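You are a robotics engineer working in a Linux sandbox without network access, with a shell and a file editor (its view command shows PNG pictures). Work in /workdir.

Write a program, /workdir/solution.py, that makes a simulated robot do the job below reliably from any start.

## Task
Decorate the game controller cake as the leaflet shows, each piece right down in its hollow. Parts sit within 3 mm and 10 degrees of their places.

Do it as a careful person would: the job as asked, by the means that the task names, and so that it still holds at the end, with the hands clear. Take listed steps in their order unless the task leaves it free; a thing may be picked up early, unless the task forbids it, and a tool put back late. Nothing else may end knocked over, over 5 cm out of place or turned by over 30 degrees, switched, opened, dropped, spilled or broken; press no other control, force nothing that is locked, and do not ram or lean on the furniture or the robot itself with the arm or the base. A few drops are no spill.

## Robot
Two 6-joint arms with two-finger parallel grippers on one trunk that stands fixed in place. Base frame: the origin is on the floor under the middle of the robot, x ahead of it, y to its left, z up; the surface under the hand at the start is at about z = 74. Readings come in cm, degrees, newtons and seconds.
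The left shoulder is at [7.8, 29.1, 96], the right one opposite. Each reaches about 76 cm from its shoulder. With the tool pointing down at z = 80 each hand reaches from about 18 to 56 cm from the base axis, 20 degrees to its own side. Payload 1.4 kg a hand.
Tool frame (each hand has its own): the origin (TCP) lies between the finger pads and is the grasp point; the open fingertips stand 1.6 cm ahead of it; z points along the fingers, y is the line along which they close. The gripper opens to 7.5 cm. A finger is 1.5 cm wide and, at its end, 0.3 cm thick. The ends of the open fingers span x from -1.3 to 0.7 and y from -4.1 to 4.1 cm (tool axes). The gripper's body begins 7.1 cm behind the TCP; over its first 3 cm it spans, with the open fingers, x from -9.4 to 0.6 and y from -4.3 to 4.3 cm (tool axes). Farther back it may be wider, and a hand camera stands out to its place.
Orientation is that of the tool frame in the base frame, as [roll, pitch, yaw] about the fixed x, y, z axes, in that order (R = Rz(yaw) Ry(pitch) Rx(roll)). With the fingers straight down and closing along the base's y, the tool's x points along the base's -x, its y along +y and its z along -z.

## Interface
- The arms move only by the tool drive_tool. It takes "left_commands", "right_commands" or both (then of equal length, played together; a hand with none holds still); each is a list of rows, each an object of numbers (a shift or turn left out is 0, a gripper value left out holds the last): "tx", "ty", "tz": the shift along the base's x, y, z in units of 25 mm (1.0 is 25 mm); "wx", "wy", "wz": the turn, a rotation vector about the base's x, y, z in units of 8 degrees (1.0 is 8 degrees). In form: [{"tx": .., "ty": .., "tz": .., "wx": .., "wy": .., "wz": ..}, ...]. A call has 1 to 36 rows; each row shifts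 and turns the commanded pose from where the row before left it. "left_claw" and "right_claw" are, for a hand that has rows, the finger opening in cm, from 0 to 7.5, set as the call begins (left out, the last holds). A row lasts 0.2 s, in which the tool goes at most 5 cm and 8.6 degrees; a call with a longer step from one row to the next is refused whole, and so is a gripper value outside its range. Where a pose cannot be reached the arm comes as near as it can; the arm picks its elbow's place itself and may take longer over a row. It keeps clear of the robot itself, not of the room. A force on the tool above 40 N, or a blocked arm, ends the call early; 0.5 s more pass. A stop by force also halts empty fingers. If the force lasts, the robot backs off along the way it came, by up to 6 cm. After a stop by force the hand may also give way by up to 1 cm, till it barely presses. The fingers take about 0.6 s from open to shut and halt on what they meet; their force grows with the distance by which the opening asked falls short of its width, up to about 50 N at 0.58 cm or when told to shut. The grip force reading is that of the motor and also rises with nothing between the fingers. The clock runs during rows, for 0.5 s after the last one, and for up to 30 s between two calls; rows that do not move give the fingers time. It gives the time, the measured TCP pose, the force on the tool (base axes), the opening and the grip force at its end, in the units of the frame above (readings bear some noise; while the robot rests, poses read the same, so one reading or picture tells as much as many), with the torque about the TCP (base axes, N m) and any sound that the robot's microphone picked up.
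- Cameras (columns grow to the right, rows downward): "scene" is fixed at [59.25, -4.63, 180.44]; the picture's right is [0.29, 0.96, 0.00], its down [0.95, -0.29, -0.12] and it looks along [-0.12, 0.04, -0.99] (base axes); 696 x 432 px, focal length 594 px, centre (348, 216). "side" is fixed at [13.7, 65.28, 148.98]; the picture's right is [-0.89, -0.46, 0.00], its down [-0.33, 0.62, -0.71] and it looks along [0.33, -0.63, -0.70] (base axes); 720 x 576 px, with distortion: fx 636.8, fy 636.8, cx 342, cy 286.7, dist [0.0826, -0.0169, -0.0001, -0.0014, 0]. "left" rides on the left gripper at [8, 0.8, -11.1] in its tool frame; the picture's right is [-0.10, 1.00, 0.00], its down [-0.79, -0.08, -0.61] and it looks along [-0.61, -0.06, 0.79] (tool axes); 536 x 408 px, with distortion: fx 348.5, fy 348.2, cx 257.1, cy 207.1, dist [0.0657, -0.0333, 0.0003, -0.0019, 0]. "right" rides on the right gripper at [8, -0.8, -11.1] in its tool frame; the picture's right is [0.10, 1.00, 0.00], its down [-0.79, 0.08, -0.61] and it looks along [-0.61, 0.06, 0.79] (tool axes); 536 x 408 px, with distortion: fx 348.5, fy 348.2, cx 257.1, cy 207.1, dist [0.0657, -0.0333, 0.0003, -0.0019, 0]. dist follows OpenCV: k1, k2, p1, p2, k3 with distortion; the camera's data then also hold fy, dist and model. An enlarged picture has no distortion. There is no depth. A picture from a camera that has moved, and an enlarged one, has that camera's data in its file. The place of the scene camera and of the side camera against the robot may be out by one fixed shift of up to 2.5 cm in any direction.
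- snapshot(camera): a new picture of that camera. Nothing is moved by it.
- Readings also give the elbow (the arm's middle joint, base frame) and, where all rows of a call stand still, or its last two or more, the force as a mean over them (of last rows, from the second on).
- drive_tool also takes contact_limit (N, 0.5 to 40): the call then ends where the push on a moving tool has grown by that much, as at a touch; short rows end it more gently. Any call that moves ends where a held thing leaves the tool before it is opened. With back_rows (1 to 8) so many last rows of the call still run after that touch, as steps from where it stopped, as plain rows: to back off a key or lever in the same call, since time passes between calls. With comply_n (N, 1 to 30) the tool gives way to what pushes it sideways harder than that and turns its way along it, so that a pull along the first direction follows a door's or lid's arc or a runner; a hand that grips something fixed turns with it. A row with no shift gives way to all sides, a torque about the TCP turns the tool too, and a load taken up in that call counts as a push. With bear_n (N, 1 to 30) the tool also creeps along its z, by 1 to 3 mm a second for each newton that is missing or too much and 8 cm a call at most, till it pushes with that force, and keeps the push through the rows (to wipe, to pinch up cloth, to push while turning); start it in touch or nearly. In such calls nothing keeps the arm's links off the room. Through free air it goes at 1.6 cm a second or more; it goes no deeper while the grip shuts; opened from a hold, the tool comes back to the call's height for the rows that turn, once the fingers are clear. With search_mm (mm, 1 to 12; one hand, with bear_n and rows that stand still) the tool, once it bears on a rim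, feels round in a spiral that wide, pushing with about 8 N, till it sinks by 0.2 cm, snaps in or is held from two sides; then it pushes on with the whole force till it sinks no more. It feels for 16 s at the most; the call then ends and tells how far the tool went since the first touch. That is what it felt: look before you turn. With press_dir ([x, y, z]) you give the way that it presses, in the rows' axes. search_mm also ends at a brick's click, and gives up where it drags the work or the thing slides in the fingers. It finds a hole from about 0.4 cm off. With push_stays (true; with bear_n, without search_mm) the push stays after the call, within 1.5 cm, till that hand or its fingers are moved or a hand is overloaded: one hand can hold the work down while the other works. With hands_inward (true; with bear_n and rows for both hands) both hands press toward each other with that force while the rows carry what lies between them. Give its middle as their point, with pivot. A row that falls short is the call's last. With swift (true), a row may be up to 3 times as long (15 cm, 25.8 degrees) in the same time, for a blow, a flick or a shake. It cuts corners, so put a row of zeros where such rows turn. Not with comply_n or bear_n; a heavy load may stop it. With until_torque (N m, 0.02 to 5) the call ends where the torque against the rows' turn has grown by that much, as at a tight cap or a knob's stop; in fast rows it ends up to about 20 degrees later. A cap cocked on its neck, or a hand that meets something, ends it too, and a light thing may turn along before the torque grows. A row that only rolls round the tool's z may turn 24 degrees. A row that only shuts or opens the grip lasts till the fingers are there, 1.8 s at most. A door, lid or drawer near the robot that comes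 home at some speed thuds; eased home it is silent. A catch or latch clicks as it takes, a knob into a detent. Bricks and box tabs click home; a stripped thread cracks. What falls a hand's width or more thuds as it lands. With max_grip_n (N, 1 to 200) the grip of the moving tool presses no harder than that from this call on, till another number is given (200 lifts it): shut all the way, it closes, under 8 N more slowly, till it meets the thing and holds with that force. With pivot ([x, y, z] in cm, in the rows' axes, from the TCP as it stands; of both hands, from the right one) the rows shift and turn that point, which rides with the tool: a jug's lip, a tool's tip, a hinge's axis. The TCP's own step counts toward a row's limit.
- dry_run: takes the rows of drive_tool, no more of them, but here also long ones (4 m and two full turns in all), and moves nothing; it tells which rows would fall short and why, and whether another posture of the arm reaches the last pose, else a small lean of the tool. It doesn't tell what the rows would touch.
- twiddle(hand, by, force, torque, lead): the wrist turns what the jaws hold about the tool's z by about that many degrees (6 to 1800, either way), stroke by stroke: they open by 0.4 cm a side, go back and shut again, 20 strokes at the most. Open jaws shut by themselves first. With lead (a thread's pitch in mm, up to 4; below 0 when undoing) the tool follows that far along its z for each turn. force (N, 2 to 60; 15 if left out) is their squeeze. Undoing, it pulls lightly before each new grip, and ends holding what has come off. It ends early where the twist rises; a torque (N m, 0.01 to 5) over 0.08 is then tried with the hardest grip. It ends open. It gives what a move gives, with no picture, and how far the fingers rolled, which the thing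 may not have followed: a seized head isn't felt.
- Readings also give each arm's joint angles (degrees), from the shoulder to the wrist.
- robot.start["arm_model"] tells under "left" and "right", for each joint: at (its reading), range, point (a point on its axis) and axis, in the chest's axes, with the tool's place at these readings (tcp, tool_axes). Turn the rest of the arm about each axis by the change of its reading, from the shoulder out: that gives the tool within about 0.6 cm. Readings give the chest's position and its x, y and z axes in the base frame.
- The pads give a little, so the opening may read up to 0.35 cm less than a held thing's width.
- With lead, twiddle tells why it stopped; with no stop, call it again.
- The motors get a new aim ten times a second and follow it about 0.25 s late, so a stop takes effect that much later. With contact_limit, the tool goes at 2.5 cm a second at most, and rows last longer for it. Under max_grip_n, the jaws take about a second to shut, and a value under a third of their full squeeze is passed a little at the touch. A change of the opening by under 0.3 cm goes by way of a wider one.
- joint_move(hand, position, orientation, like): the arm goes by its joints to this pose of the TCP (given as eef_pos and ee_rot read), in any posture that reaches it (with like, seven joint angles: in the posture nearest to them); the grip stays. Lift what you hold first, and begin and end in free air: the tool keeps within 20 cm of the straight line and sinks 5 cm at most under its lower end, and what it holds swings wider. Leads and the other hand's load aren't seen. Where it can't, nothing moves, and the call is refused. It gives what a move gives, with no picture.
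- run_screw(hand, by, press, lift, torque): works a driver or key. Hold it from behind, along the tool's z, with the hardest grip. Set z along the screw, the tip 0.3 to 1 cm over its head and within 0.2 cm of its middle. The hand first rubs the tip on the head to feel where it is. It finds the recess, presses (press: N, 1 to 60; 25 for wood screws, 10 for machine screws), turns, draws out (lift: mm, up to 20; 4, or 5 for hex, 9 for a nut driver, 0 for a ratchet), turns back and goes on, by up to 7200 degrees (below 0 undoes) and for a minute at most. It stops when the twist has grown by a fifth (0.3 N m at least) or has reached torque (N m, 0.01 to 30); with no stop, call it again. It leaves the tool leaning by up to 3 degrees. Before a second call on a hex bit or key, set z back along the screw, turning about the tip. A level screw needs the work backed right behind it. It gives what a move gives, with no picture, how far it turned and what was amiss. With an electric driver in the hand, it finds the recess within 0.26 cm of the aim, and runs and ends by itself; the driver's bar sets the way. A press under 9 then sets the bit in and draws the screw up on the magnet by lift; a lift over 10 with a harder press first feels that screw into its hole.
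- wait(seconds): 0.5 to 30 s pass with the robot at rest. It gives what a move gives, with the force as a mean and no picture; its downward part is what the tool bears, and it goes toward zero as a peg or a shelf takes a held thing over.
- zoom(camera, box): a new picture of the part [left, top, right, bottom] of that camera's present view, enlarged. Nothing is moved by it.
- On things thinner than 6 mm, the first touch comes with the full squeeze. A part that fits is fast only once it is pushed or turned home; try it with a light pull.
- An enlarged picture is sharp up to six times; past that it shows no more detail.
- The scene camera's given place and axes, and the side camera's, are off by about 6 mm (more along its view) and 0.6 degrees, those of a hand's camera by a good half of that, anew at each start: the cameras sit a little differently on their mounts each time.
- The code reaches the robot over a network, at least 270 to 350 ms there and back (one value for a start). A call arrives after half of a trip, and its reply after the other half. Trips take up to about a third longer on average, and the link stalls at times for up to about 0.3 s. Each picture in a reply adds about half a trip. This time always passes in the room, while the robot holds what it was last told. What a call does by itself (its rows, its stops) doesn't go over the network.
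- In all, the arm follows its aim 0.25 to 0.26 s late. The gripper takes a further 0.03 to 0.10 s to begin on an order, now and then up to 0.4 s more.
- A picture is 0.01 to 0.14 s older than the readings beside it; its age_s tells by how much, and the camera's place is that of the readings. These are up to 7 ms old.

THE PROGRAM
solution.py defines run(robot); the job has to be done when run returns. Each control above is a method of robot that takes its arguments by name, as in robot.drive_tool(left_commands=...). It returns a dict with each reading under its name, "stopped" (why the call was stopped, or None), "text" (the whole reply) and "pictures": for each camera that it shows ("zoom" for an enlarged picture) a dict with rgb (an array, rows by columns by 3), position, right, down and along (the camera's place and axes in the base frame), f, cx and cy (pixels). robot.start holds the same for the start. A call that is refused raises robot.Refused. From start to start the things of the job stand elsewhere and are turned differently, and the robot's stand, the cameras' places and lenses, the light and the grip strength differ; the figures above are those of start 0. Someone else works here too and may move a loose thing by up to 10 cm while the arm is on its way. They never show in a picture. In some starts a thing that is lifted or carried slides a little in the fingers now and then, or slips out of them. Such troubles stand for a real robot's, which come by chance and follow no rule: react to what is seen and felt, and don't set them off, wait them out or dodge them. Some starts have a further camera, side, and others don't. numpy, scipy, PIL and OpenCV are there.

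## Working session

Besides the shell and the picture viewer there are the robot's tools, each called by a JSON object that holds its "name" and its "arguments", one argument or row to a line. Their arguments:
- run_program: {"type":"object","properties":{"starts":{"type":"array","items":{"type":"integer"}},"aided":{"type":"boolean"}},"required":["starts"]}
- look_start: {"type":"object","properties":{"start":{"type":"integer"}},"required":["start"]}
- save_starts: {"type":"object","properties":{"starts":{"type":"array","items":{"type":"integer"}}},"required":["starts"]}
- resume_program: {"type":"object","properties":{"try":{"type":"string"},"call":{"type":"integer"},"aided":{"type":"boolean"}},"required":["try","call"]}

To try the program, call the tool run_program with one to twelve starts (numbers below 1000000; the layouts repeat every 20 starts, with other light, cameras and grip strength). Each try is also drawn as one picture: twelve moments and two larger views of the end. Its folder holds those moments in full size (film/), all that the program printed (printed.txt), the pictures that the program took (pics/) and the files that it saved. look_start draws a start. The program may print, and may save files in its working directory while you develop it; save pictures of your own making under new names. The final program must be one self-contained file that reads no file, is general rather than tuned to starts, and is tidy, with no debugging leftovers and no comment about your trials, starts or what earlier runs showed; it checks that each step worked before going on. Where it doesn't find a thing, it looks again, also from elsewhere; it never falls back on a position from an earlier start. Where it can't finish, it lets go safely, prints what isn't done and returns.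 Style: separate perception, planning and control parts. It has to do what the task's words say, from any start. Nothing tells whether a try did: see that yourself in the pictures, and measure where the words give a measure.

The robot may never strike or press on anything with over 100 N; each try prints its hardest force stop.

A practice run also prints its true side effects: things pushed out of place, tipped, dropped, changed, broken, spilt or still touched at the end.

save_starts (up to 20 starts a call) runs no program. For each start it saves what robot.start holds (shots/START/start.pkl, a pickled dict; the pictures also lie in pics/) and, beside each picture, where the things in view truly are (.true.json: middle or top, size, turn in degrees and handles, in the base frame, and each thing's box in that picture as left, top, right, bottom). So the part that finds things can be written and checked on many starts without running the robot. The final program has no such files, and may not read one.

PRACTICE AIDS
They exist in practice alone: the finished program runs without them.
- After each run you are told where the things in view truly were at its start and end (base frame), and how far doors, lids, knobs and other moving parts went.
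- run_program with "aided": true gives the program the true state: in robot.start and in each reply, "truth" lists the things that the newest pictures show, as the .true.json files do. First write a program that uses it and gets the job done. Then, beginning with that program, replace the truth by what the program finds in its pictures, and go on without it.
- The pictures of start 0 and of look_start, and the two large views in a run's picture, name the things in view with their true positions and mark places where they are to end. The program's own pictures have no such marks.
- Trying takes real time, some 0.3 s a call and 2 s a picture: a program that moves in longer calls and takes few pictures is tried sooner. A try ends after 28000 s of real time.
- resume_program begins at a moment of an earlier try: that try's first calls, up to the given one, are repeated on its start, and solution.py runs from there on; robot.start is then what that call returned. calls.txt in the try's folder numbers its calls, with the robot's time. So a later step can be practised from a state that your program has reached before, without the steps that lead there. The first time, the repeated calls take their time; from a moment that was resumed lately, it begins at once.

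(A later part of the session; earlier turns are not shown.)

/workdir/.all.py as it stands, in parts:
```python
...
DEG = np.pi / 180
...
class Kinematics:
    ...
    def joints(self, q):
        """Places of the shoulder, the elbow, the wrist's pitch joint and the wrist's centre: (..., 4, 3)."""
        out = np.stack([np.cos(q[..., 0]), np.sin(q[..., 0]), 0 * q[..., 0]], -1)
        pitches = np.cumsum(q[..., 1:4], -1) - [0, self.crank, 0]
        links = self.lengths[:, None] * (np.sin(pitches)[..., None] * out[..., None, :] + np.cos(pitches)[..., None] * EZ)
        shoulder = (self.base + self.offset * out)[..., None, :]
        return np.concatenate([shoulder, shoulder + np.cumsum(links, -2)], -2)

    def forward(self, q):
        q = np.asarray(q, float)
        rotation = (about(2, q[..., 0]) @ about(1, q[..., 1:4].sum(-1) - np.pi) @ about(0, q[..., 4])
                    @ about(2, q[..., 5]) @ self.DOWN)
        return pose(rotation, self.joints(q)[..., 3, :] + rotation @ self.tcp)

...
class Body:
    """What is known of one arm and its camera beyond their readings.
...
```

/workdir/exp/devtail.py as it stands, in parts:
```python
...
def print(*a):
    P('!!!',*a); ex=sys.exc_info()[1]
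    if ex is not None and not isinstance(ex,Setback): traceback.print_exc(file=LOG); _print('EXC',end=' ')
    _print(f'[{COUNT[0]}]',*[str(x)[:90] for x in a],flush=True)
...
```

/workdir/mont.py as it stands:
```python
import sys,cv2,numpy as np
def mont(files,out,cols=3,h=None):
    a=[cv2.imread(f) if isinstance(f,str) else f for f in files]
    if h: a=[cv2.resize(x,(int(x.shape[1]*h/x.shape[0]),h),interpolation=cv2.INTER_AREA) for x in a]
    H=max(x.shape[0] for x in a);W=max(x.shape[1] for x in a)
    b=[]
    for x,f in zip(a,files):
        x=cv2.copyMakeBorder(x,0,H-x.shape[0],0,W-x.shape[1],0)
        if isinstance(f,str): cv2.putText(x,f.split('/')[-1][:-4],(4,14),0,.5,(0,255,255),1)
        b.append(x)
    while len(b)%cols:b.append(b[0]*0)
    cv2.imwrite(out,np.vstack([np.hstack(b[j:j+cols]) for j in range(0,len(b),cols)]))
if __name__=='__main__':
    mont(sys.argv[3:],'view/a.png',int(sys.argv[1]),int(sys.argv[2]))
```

```bash
cd /workdir; cat mv4.py; cat t30.py; ls runs; ls runs/020_start9 runs/020_start9/pics | head -20; ls data
```

```text
from dev import *
def load(run):
    d=pickle.load(open(run+'/ev.pkl','rb')); K={h:Body(h,d['start']).kinematics for h in('left','right')}; rows=[]; bad={'left':0,'right':0}
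    for m in d['moves']:
        miss=m['end']-m['corners'][-1]
        if np.abs(miss).max()>2.2*DEG and m['by'] in('swing','rise'): bad[m['side']]+=1; continue
        pts=np.vstack([m['start'],m['corners']]); last=pts[-1]-pts[-2]
        k=K[m['side']]; q=m['end']; J=k.joints(q); T=k.forward(q); out=np.array([np.cos(q[0]),np.sin(q[0]),0])
        hand=(T[:3,3]-12*T[:3,2]-3*T[:3,0]-J[0])@out; e,w=(J[1]-J[0])@out,(J[2]-J[0])@out
        rows.append(dict(side=m['side'],by=m['by'],ep=bad[m['side']],n=m['n'],d=last/DEG,tot=(pts[-1]-pts[0])/DEG,miss=miss/DEG,lag=(miss+m['sag']-np.sign(last)*m['band'])/DEG,lev=np.array([0,.35*e+.25*w+.6*hand,.25*(w-e)+.6*(hand-e),hand-w,0,0]),q=q))
    return rows
if __name__=='__main__':
  for run in sys.argv[1:]:
    rows=load(run)
    for h in('left','right'):
        o=[]
        for j in range(6):
            R=[r for r in rows if r['side']==h and r['ep']==0 and r['by'] in('swing','rise') and abs(r['d'][j])>.5]
            w=np.array([np.sign(r['d'][j]) for r in R]); l=np.array([r['lev'][j] for r in R]); l=(l-np.array([0,35,20,5,0,0])[j])/10; y=np.array([r['lag'][j] for r in R])
            A=np.c_[np.ones(len(w)),-w,l,-w*l] if j in(1,2,3) else np.c_[np.ones(len(w)),-w]
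            c=np.linalg.lstsq(A,y,rcond=None)[0]; o.append('%s~%.2f/%.2f'%(np.round(c,2),np.std(y-A@c),np.std([r['miss'][j] for r in R])))
        print(run[-2:],h[0],len(R),' '.join(o).replace('  ',' '))
from dev import *
# t30.py run n... : rims and held piece in these pictures
R=Run(sys.argv[1]); ims=[]
for n in map(int,sys.argv[2:]):
    v=R.view(n); im=bgr(v)
    for e in R.of('anchor'):
        if e['view']['n']==n:
            sc=R.scene(e['scene']); hid=np.unpackbits(e['hidden'])[:v.gripper.size].reshape(v.gripper.shape)>0
            parts=[carry(e['guess']@inverse(sc.cake),part) for p in sc.pieces if p.sure for part in p.parts()]
            parts=[clipped(part,-EZ,-e['guess'][2,3]) for part in parts if part[:,2].max()>e['guess'][2,3]]
            hid=hid|v.covered|v.mask(parts,.2); im[hid]=im[hid]*.8+np.array([0,0,40])
            dots(im,rim_samples(v,e['guess'],hid)[1],(255,255,0),1); dots(im,rim_samples(v,e['place'],hid)[1],(0,255,255),1)
    for e in R.of('refit'):
        for i,d in zip(e['sights'],e['drifts']):
            if i['view']['n']==n: draw_thing(im,R.view(i['view']),PIECES[e['name']][0],shifted(e['place'],d))
    cv2.putText(im,f'{n} {v.side}',(5,20),0,.7,(0,0,255),2); ims.append(im)
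mont(ims,'view/a.png',3,330)
002_start1
003_start9
004_start0
005_start0
005_start17
006_start0
007_start19
007_start9
008_start19
008_start9
009_start6
010_start0
011_start22
011_start9
012_start22
012_start9
013_start20
013_start23
013_start24
013_start33
013_start35
013_start37
013_start39
014_start6
015_start20
015_start24
015_start25
015_start29
015_start33
015_start35
015_start37
015_start39
016_start10
017_start10
018_start10
019_start10
020_start10
020_start18
020_start7
020_start9
021_start18
runs/020_start9:
calls.txt
ev.pkl
film
film.png
log.txt
pics
printed.txt
solution.py

runs/020_start9/pics:
000_left.json
000_left.png
000_right.json
000_right.png
000_scene.json
000_scene.png
000_side.json
000_side.png
007_zoom.json
close6
r16
s20
s24
s25
s29
s33
s35
s37
s39
src_ctx4
```

```bash
cd /workdir && cat exp/e12.py; cat runs/021_start18/log.txt 2>/dev/null | head -60; cat runs/021_start18/printed.txt | head -40
```

```text
def rows_of(arm, aims):
    tools = arm.kinematics.forward([arm.aim, *aims])
    steps = [difference(to, start) / np.repeat([2.5, 8 * DEG], 3) for start, to in zip(tools, tools[1:])]
    return [dict(zip(("tx", "ty", "tz", "wx", "wy", "wz"), step.tolist())) for step in steps]
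def brief(r): return ' / '.join(l for l in r['text'].split('\n') if not l.startswith(('left_','right_','chest','time')))[:700]
def run(robot):
    np.set_printoptions(precision=1,suppress=True,linewidth=200)
    job=Decorator(robot); L,R=job.arms
    for a in job.arms: a.swing([a.home])
    L.swing([np.array([-19,36,68,43,-21,-28])*DEG]); R.swing([np.array([30,25,90,47,-3,-3])*DEG]); R.swing([np.array([54,45,68,47,-3,-3])*DEG])
    print('at',L.angles/DEG,R.angles/DEG)
    aims=L.rows_to(L.aim,L.home,3.8); rows=rows_of(L,aims)
    r=robot.dry_run(left_commands=rows); print('DRY',len(rows),list(r),brief(r))
    r=robot.dry_run(left_commands=rows[:2]); print('DRY2',brief(r))
    r=robot.drive_tool(left_commands=rows); print('DRIVE',r['stopped'],brief(r),[k for k in r if not k.startswith(('left','right'))]); L.note(read_pose(r,'left')); print(L.read/DEG)
    r=robot.drive_tool(left_commands=[{}]*3); print('ZERO',r['stopped'],brief(r)); L.note(read_pose(r,'left')); print(L.read/DEG)
    R.swing([np.array([31,50,59,51,7,21])*DEG]); R.swing([R.home])
    r=robot.drive_tool(left_commands=[{}]*3); print('ZERO2',r['stopped'],brief(r)); L.note(read_pose(r,'left')); print(L.read/DEG)
    L.aim=L.read; L.swing([L.home]); print('home?',L.read/DEG)
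    aims=L.rows_to(L.aim,np.array([5,-5,100,98,0,0])*DEG,3.8); rows=rows_of(L,aims)
    r=robot.dry_run(left_commands=rows); print('DRY',len(rows),brief(r))
    r=robot.drive_tool(left_commands=rows); print('LIMIT',r['stopped'],brief(r)); L.note(read_pose(r,'left')); print(L.read/DEG, L.kinematics.forward(L.read)[:3,3], L.kinematics.forward(aims[-1])[:3,3])
    L.aim=aims[-1]; print('back',L.follow([L.home],3)/DEG)
at [-18.9  35.7  69.1  42.8 -20.8 -27.9] [54.2 44.9 68.3 47.4 -3.  -2.8]
DRY 11 ['stopped', 'text', 'left hand would fall short', 'truth', 'pictures'] left hand would fall short: row 4, 5, 6, 7, 8, 9, 10, 11 (row 4: the arm would meet the other arm; short by 1.0 cm and 2.0 degrees; another posture of the arm reaches the last pose)
DRY2 every row is in reach
DRIVE None left hand out of reach, approached as far as the arm can: row 4 (row 4: the arm would meet the other arm; short by 1.2 cm and 2.0 degrees) / left joints allow a turn about the tool's z of: [0.0, -70.0] ['stopped', 'text', 'time', 'chest position', 'chest axes', 'truth', 'pictures']
[-11.2  20.1  83.4  52.  -14.9 -20. ]
ZERO None left joints allow a turn about the tool's z of: [0.0, -70.0]
[-11.2  20.1  83.7  52.3 -14.6 -19.2]
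ZERO2 None left joints allow a turn about the tool's z of: [100.0, -140.0]
[-11.1  20.1  83.6  52.6 -14.6 -19.2]
home? [  5.9 -16.4 117.3  74.2   0.3  -0.4]
DRY 4 left hand would fall short: row 3, 4 (row 3: joint 4 at its end (1 is at the shoulder); short by 1.4 cm and 4.0 degrees; no clear posture reaches the last pose from here; it does with the tool turned by [3.0, -30.0, 0.0] degrees about the base axes)
LIMIT None left hand out of reach, approached as far as the arm can: row 3 (row 3: joint 4 at its end (1 is at the shoulder); short by 1.4 cm and 4.0 degrees) / left joints allow a turn about the tool's z of: [30.0, -30.0]
[  5.8 -11.  109.   86.5   0.3  -0.4] [ 21.7  31.7 100.9] [ 20.9  31.3 103.7]
back [  0.8  -5.8   9.4 -11.6   0.1   0.3]
```

```bash
cd /workdir && grep -h -E "dip|WRIG|=====" runs/020_start*/log.txt | cut -c1-120 | head -120
```

```text
[36|78] ===== cross t 417 cpu 66 sim 0
[47|106]   dip 0.80 sunk [-0.09  0.02  0.55] F [0.0, -0.2, 0.8]
[49|112] ===== bar t 550 cpu 71 sim 0
[60|139]   dip 0.80 sunk [-0.09  0.07  0.14] F [-0.2, 0.7, 1.0]
[60|141]   WRIGGLE sunk [-0.11  0.02  0.56]
[62|148] ===== bar t 703 cpu 76 sim 0
[71|177]   dip 0.80 sunk [-0.04  0.02  0.54] F [-3.4, 2.4, -0.4]
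[73|183] ===== pink button t 833 cpu 81 sim 0
[84|216]   dip 0.68 sunk [-0.17 -0.07  0.08] F [5.6, 2.6, 3.2]
[84|218]   WRIGGLE sunk [-0.18 -0.1   0.05]
[92|233]   dip 0.68 sunk [-0.24 -0.09  0.08] F [-0.8, 0.1, 0.3]
[92|235]   WRIGGLE sunk [-0.38 -0.09  0.05]
[98|255]   dip 0.67 sunk [-0.33 -0.22 -0.08] F [-3.1, -1.2, 0.7]
[98|257]   WRIGGLE sunk [-0.75 -0.36  0.03]
[106|277]   dip 0.66 sunk [-0.1  -0.14  0.05] F [-4.9, -2.2, 0.9]
[106|279]   WRIGGLE sunk [-0.24  0.08  0.01]
[114|297]   dip 0.66 sunk [-0.07 -0.07  0.16] F [-1.6, -0.5, 1.4]
[114|299]   WRIGGLE sunk [-0.07  0.1   0.6 ]
[116|306] ===== green button t 1352 cpu 100 sim 0
[125|332]   dip 0.67 sunk [-0.01 -0.08  0.42] F [-11.7, -5.3, -1.0]
[127|338] ===== orange button t 1466 cpu 105 sim 0
[138|374]   dip 0.55 sunk [-0.05 -0.03  0.42] F [1.3, 2.2, 1.6]
[140|380] ===== yellow button t 1636 cpu 112 sim 0
[149|405]   dip 0.72 sunk [-0.02 -0.07  0.62] F [2.1, 1.4, 1.3]
[151|411] ===== stick t 1766 cpu 116 sim 0
[160|440]   dip 2.20 sunk [-0.13  0.1   1.84] F [-2.9, 1.5, 0.5]
[162|445] ===== stick t 1957 cpu 122 sim 0
[180|497]   dip 2.20 sunk [-0.18  0.1   1.85] F [1.4, -1.2, 1.0]
[41|91] ===== cross t 492 cpu 73 sim 0
[52|121]   dip 0.80 sunk [ 0.02 -0.09  0.62] F [-5.2, 2.0, -0.2]
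[54|127] ===== bar t 638 cpu 77 sim 0
[61|149]   dip 0.80 sunk [-0.    0.03  0.61] F [-7.6, 4.8, -1.1]
[63|155] ===== bar t 746 cpu 81 sim 0
[74|183]   dip 0.77 sunk [-0.07 -0.04  0.19] F [-1.0, 1.5, 1.0]
[74|185]   WRIGGLE sunk [-0.16 -0.07  0.62]
[76|192] ===== pink button t 904 cpu 86 sim 0
[83|216]   dip 0.80 sunk [0.01 0.03 0.58] F [-8.5, -4.0, -1.3]
[85|222] ===== green button t 1028 cpu 90 sim 0
[92|243]   dip 0.80 sunk [ 0.02 -0.06  0.5 ] F [-6.2, -1.6, 0.6]
[94|249] ===== orange button t 1127 cpu 94 sim 0
[103|273]   dip 0.69 sunk [-0.06  0.01  0.57] F [-2.9, -1.4, -0.8]
[105|279] ===== yellow button t 1250 cpu 99 sim 0
[112|299]   dip 0.77 sunk [-0.08  0.02  0.55] F [-3.7, -1.9, 0.1]
[114|305] ===== stick t 1345 cpu 103 sim 0
[125|340]   dip 2.20 sunk [-0.03 -0.16  1.96] F [1.4, 0.1, 0.8]
[127|345] ===== stick t 1498 cpu 110 sim 0
[136|373]   dip 2.20 sunk [-0.01  0.08  1.87] F [1.9, -0.4, 0.0]
[38|84] ===== cross t 472 cpu 70 sim 0
[49|114]   dip 0.80 sunk [-0.12 -0.02  0.47] F [2.5, -1.2, 1.4]
[51|120] ===== bar t 610 cpu 75 sim 0
[60|145]   dip 0.80 sunk [-0.27  0.19  0.04] F [-3.0, 1.8, 1.9]
[60|147]   WRIGGLE sunk [-0.23  0.18  0.02]
[68|166]   dip 0.80 sunk [0.   0.04 0.62] F [0.5, -1.0, 0.1]
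[70|171] ===== bar t 824 cpu 83 sim 0
[81|204]   dip 0.80 sunk [-0.31  0.06  0.02] F [3.6, -3.5, 3.2]
[81|206]   WRIGGLE sunk [-0.53  0.26 -0.03]
[89|229]   dip 0.80 sunk [-0.07 -0.03  0.57] F [-3.6, 2.4, 1.3]
[91|235] ===== pink button t 1091 cpu 93 sim 0
[100|264]   dip 0.80 sunk [-0.11 -0.11  0.16] F [0.7, 0.8, 2.2]
[100|266]   WRIGGLE sunk [ 0.02 -0.04  0.67]
[102|273] ===== orange button t 1256 cpu 97 sim 0
[111|302]   dip 0.80 sunk [-0.   -0.09  0.35] F [-11.0, -5.0, -0.8]
[111|304]   WRIGGLE sunk [-0.04 -0.13  0.6 ]
[113|311] ===== green button t 1419 cpu 102 sim 0
[124|347]   dip 0.71 sunk [-0.   -0.05  0.19] F [-1.7, -0.4, 0.8]
[124|349]   WRIGGLE sunk [ 0.07 -0.04  0.58]
[126|356] ===== yellow button t 1599 cpu 109 sim 0
[137|394]   dip 0.63 sunk [-0.06  0.03  0.52] F [3.9, 3.6, 0.2]
[139|400] ===== stick t 1797 cpu 115 sim 0
[148|424]   dip 2.20 sunk [-0.06  0.1   1.95] F [0.3, -0.2, 0.7]
[150|429] ===== stick t 1965 cpu 120 sim 0
[159|459]   dip 2.20 sunk [-0.09  0.09  1.92] F [-3.3, 2.0, 0.2]
[36|79] ===== cross t 420 cpu 63 sim 0
[45|103]   dip 0.80 sunk [-0.14  0.06  0.56] F [-4.0, 1.9, 0.3]
[47|108] ===== bar t 540 cpu 67 sim 0
[56|131]   dip 0.80 sunk [-0.   -0.01  0.6 ] F [-0.5, 1.7, 0.6]
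[58|136] ===== bar t 658 cpu 71 sim 0
[65|158]   dip 0.80 sunk [ 0.03 -0.    0.64] F [-2.5, 2.4, 0.4]
[67|163] ===== orange button t 769 cpu 74 sim 0
[78|199]   dip 0.80 sunk [-0.01 -0.12  0.48] F [-0.3, 1.1, 0.6]
[80|204] ===== yellow button t 957 cpu 80 sim 0
[95|260]   dip 0.80 sunk [0.02 0.08 0.49] F [0.9, -0.1, 1.2]
[97|266] ===== pink button t 1239 cpu 97 sim 0
[118|352]   dip 0.61 sunk [ 0.11 -0.09  0.47] F [-1.7, 2.1, -0.4]
[120|358] ===== green button t 1710 cpu 125 sim 0
[131|393]   dip 0.79 sunk [ 0.04 -0.05  0.57] F [-2.3, -5.7, -0.8]
[133|399] ===== stick t 1929 cpu 130 sim 0
[155|476]   dip 2.20 sunk [-0.16  0.08  1.88] F [-1.8, 2.0, 0.9]
[157|482] ===== stick t 2555 cpu 186 sim 0
[169|519]   dip 2.20 sunk [-2.32  1.83  0.33] F [2.4, -1.5, 6.1]
[169|521]   WRIGGLE sunk [-1.23  0.87  0.47]
[183|558]   dip 2.20 sunk [-0.11  0.04  1.87] F [-1.7, 1.3, 3.0]
```

```bash
cd /workdir && sed -n 25,110p runs/020_start7/log.txt | cut -c1-150; cat mv3.py
```

```text
[45|102]   measure [-0.02  0.01  0.01] [0.1 0.1 0. ] s [0.94 0.92] 319 
[45|102]     over seat [-0.02  0.45  1.72] tilt 1.2 yaw 0.0
[47|105]     rims right [ 0.01  0.01 -0.01] 0.70 162
[47|105]   measure [-0.02  0.    0.01] [-0.1 -0.3 -0.3] s [0.88 0.91] 320 
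[47|105]     over seat [-0.09  0.32  1.31] tilt 1.1 yaw 0.4
[47|109]     trim [-0.13 -0.17  0.03] -> [-0.01  0.    0.01] 4
[49|111]     rims right [ 0.02 -0.01 -0.  ] 0.62 149
[49|111]   measure [-0.04 -0.01  0.03] [-0.   0.2  0.2] s [0.92 0.91] 320 
[49|111]     over seat [0.29 0.07 1.28] tilt 1.4 yaw -0.2
[49|113]     trim [ 0.13  0.23 -0.02] -> [-0.01 -0.02  0.  ] 2
[49|114]   dip 0.80 sunk [-0.12 -0.02  0.47] F [2.5, -1.2, 1.4]
[51|120] seated? cross [ 0.09  0.05 -0.01] [-0.2 -0.3 -0.4] [0.93 0.91] 185 
[51|120] ===== bar t 610 cpu 75 sim 0
[52|125]   aim_at [-0.12 -0.13  0.02] [-0.8  0.4  0.5] s [0.95] 160 
[53|127]   aim_at [ 0.   -0.01  0.03] [-0.4  0.3 -0.1] s [0.94] 160 
[53|130]     trim [-0.19 -0.09 -0.2 ] -> [-0.11  0.03 -0.21] 2
[53|131]   shut left 2.5 lean 32 tips 1.38
[54|133]   check_hold [ 0.   -0.02  0.09] [ 0.5 -0.  -0.1] s [0.85] 121 
[54|133] dest [55.32  2.06 80.23] tilt 0 IN bend 44 lean 31
[56|138]   measure [-0.02  0.   -0.  ] [ 0.1 -0.1 -0.3] s [0.46 0.87] 137 
[56|138]     over seat [-0.01  0.05  3.35] tilt 0.6 yaw -0.4
[58|141]   measure [ 0.06 -0.01 -0.01] [ 0.2 -0.2 -0.2] s [0.68 0.86] 130 
[58|141]     over seat [0.19 0.29 1.58] tilt 1.0 yaw -0.2
[60|144]   measure [ 0.02  0.   -0.02] [-0.6 -0.3 -0.1] s [0.82 0.83] 132 
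[60|144]     over seat [0.12 0.2  1.37] tilt 1.4 yaw 0.1
[60|144]     trim [-0.02  0.02  0.03] -> [-0.02  0.02  0.03] 0
[60|145]   dip 0.80 sunk [-0.27  0.19  0.04] F [-3.0, 1.8, 1.9]
[60|147]   WRIGGLE sunk [-0.23  0.18  0.02]
[62|151]   measure [-0.02 -0.    0.01] [-0.  -0.   0.2] s [0.89 0.86] 131 
[62|151]     over seat [0.21 0.25 1.29] tilt 0.3 yaw 0.2
[62|156]     trim [-0.06  0.11  0.02] -> [-0.15  0.11 -0.06] 5
[64|158]   measure [-0.01  0.01  0.01] [-0.1 -0.4 -0.2] s [0.78 0.84] 129 
[64|158]     over seat [0.28 0.33 1.65] tilt 0.4 yaw -1.1
[66|161]   measure [0.02 0.04 0.02] [0.1 2.9 0.4] s [0.91 0.52] 125 
[66|161]     over seat [0.04 0.06 0.41] tilt 2.8 yaw 0.3
[68|164]   measure [-0.28 -0.01  0.1 ] [ 0.2 -0.3  0. ] s [0.93 0.71] 128 
[68|164]     over seat [-0.13  0.13  0.62] tilt 0.3 yaw -0.0
[68|166]   dip 0.80 sunk [0.   0.04 0.62] F [0.5, -1.0, 0.1]
[70|171] seated? bar [-0.05 -0.05  0.01] [-0.3  0.2  0.1] [0.67 0.79] 86 
[70|171] ===== bar t 824 cpu 83 sim 0
[70|175] joint_move left
[71|177]   aim_at [ 0.05 -0.11 -0.1 ] [-0.3  0.1  0.1] s [0.8] 155 
[72|179]   aim_at [-0.01  0.01  0.03] [-0.   0.1 -0.4] s [0.67] 135 
[72|181]     trim [-0.2  -0.25 -0.15] -> [-0.04 -0.06 -0.01] 1
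[72|182]   shut left 2.5 lean 37 tips 0.94
[73|184]   check_hold [ 0.1  -0.17  0.04] [-1.1  0.1  0.3] s [0.69] 111 
[73|184] dest [55.17 -1.94 80.23] tilt 0 IN bend 44 lean 36
[75|189]   measure [ 0.02 -0.01 -0.01] [ 0.4 -0.4 -0.6] s [0.82 0.82] 126 
[75|189]     over seat [ 0.36 -0.04  4.02] tilt 1.1 yaw -0.7
[77|192]   measure [-0.05  0.02  0.04] [-0.2  1.7  0.3] s [0.79 0.84] 116 
[77|192]     over seat [-0.05 -0.22  0.89] tilt 1.5 yaw 0.4
[79|195]   measure [-0.08  0.01  0.02] [0.  0.7 0.2] s [0.88 0.78] 115 
[79|195]     over seat [-0.12  0.06  0.92] tilt 0.7 yaw 0.2
[79|200]     trim [ 0.01 -0.17 -0.02] -> [-0.09  0.05 -0.  ] 5
[81|202]   measure [-0.03  0.02  0.03] [-0.7  1.4  0.5] s [0.79 0.81] 117 
[81|202]     over seat [ 0.16 -0.02  0.75] tilt 3.0 yaw 0.8
[81|204]   dip 0.80 sunk [-0.31  0.06  0.02] F [3.6, -3.5, 3.2]
[81|206]   WRIGGLE sunk [-0.53  0.26 -0.03]
[83|210]   measure [-0.09  0.01  0.01] [ 0.7 -1.6 -0. ] s [0.84 0.73] 115 
[83|210]     over seat [-0.07  0.47  1.01] tilt 2.4 yaw 0.4
[83|215]     trim [-0.47 -0.09 -0.24] -> [ 0.01  0.04 -0.  ] 5
[85|217]   measure [-0.06  0.03  0.07] [-0.5  0.8  0.1] s [0.76 0.61] 114 
[85|217]     over seat [ 0.08 -0.18  0.62] tilt 0.6 yaw 0.4
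[87|220]   measure [-0.27  0.02  0.09] [-0.3  0.3 -0.1] s [0.79 0.72] 114 
[87|220]     over seat [-0.18 -0.29  0.67] tilt 0.6 yaw 0.0
[89|223]   measure [-0.2  -0.03  0.03] [ 0.8 -1.2 -0.4] s [0.79 0.72] 116 
[89|223]     over seat [0.01 0.26 1.38] tilt 2.0 yaw 0.0
[89|228]     trim [-0.13 -0.11 -0.02] -> [-0.03  0.05  0.01] 5
[89|229]   dip 0.80 sunk [-0.07 -0.03  0.57] F [-3.6, 2.4, 1.3]
[91|235] seated? bar [-0.06 -0.09  0.02] [ 0.2  0.3 -0.5] [0.89 0.91] 120 
[91|235] ===== pink button t 1091 cpu 93 sim 0
[92|238]   aim_at [-0.01  0.02  0.07] [ 0.2 -0.2  0.1] s [0.95] 160 [1.]
[93|240]   aim_at [-0.03  0.09 -0.05] [-0.  -0.  -0.3] s [0.92] 158 [1.]
[93|242]     trim [ 0.11 -0.16 -0.08] -> [ 0.09 -0.02 -0.09] 1
[93|243]   shut right 1.86 lean 30 tips 0.83
[94|245]   check_hold [-0.08 -0.02  0.02] [-0.   0.8  0. ] s [0.9] 105 [-0.3]
[94|245] dest [56.21 -8.79 80.29] tilt 0 IN bend 59 lean 31
[96|251]   measure [ 0.03  0.02 -0.03] [-0.1 -0.   0. ] s [0.87 0.84] 117 [-0.3  0. ]
[96|251]     over seat [-0.14  0.1   3.28] tilt 0.5 yaw 20.2
[98|254]   measure [-0.01 -0.02  0.02] [0.4 0.2 0. ] s [0.89 0.84] 110 [0.3 0. ]
[98|254]     over seat [-0.11  0.17  1.05] tilt 0.6 yaw 19.9
[98|259]     trim [-0.03 -0.06  0.05] -> [ 0.02 -0.1   0.02] 5
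[100|261]   measure [-0.01 -0.01  0.  ] [0.5 0.2 0. ] s [0.89 0.87] 111 [0.1 0. ]
[100|261]     over seat [-0.15  0.21  1.21] tilt 1.2 yaw 20.1
[100|263]     trim [-0.05 -0.1  -0.03] -> [-0.03  0.    0.04] 2
[100|264]   dip 0.80 sunk [-0.11 -0.11  0.16] F [0.7, 0.8, 2.2]
from dev import *
d=pickle.load(open(sys.argv[1]+'/ev.pkl','rb')); a,b=int(sys.argv[2]),int(sys.argv[3])
f=lambda v:' '.join('%5.2f'%x for x in v/DEG)
for m in d['moves']:
    if a<=m['n']<=b and m['by']!='swing':
        print('%3d %s %-5s'%(m['n'],m['side'][0],m['by']),'want',f(m['corners'][-1]-m['start']),'| miss',f(m['end']-m['corners'][-1]),'| sag',f(m['sag'][1:4]),'band',f(m['band'][1:4]))
```

```bash
cd /workdir && cat > mv5.py <<'E'
from dev import *
def load(run):
    d=pickle.load(open(run+'/ev.pkl','rb')); K={h:Body(h,d['start']).kinematics for h in('left','right')}; rows=[]; bad={'left':0,'right':0}
    for m in d['moves']:
        miss=m['end']-m['corners'][-1]
        if np.abs(miss).max()>2.2*DEG and m['by'] in('swing','rise'): bad[m['side']]+=1; continue
        if m.get('adrift'): continue
        pts=np.vstack([m['start'],m['corners']]); last=pts[-1]-pts[-2]
        k=K[m['side']]; q=m['end']; J=k.joints(q); T=k.forward(q); out=np.array([np.cos(q[0]),np.sin(q[0]),0])
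        hand=(T[:3,3]-12*T[:3,2]-3*T[:3,0]); lev=np.r_[0,(hand-J[:3])@out,0,0]
        rows.append(dict(run=run,side=m['side'],by=m['by'],ep=0 if 'adrift' in m else bad[m['side']],n=m['n'],d=last/DEG,miss=miss/DEG,lag=(miss+m['sag']-np.sign(last)*m['band'])/DEG,lev=lev,q=q))
    return rows
if __name__=='__main__':
    rows=[r for run in sys.argv[1:] for r in load(run) if r['ep']==0]
    for j in range(6):
        R=[r for r in rows if r['by'] in('swing','rise') and abs(r['d'][j])>.5]
        keys=sorted({(r['run'],r['side']) for r in R}); G=np.array([[(r['run'],r['side'])==k for k in keys] for r in R],float)
        w=np.array([np.sign(r['d'][j]) for r in R]); l=np.array([r['lev'][j] for r in R]); y=np.array([r['lag'][j] for r in R])
        A=np.c_[-w,-w*abs(l),l-l.mean(),G] if j in(1,2,3) else np.c_[-w,G]
        c=np.linalg.lstsq(A,y,rcond=None)[0]; n=3 if j in(1,2,3) else 1
        A2=np.c_[A,-w[:,None]*G]; c2=np.linalg.lstsq(A2,y,rcond=None)[0]
        print(j,len(R),'band,slope,sagslope',np.round(c[:n],3).tolist(),'lev %.0f..%.0f mean %.0f'%(l.min(),l.max(),l.mean()),'res %.2f (own band %.2f) now %.2f'%(np.std(y-A@c),np.std(y-A2@c2),np.std([r['miss'][j] for r in R])),'sags',c[n:],'bands',c2[-len(keys):]-c2[-len(keys):].mean())
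E
python mv5.py runs/020_start*
```

```text
0 253 band,slope,sagslope [0.459] lev 0..0 mean 0 res 0.25 (own band 0.23) now 0.24 sags [ 0.04 -0.05 -0.09  0.06 -0.13  0.07  0.    0.04] bands [ 0.12 -0.1   0.09 -0.15  0.   -0.05 -0.07  0.15]
1 359 band,slope,sagslope [0.353, 0.025, 0.008] lev 17..54 mean 37 res 0.34 (own band 0.32) now 0.47 sags [ 0.1   0.17  0.23  0.06  0.25  0.21 -0.03  0.22] bands [ 0.03  0.    0.01 -0.01 -0.25  0.14  0.06  0.01]
2 352 band,slope,sagslope [0.456, 0.019, -0.011] lev 16..32 mean 27 res 0.50 (own band 0.49) now 0.46 sags [ 0.51 -0.26 -0.    0.22 -0.04  0.11  0.11  0.1 ] bands [-0.03 -0.03 -0.09  0.08 -0.19  0.13  0.11  0.02]
3 372 band,slope,sagslope [0.693, 0.063, 0.015] lev -4..8 mean 3 res 0.39 (own band 0.38) now 0.39 sags [-0.33  0.58  0.1   0.09  0.18 -0.06  0.33  0.05] bands [-0.12  0.13 -0.09  0.05  0.06 -0.07  0.03  0.03]
4 228 band,slope,sagslope [0.887] lev 0..0 mean 0 res 0.22 (own band 0.20) now 0.23 sags [-0.05 -0.06  0.04 -0.06  0.03 -0.09 -0.06 -0.13] bands [-0.06  0.11 -0.05  0.09 -0.05 -0.07 -0.1   0.13]
5 239 band,slope,sagslope [0.913] lev 0..0 mean 0 res 0.26 (own band 0.25) now 0.26 sags [-0.23  0.02 -0.01  0.01  0.05 -0.03  0.01 -0.01] bands [ 0.04 -0.05  0.17 -0.03 -0.07 -0.08 -0.    0.02]
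```

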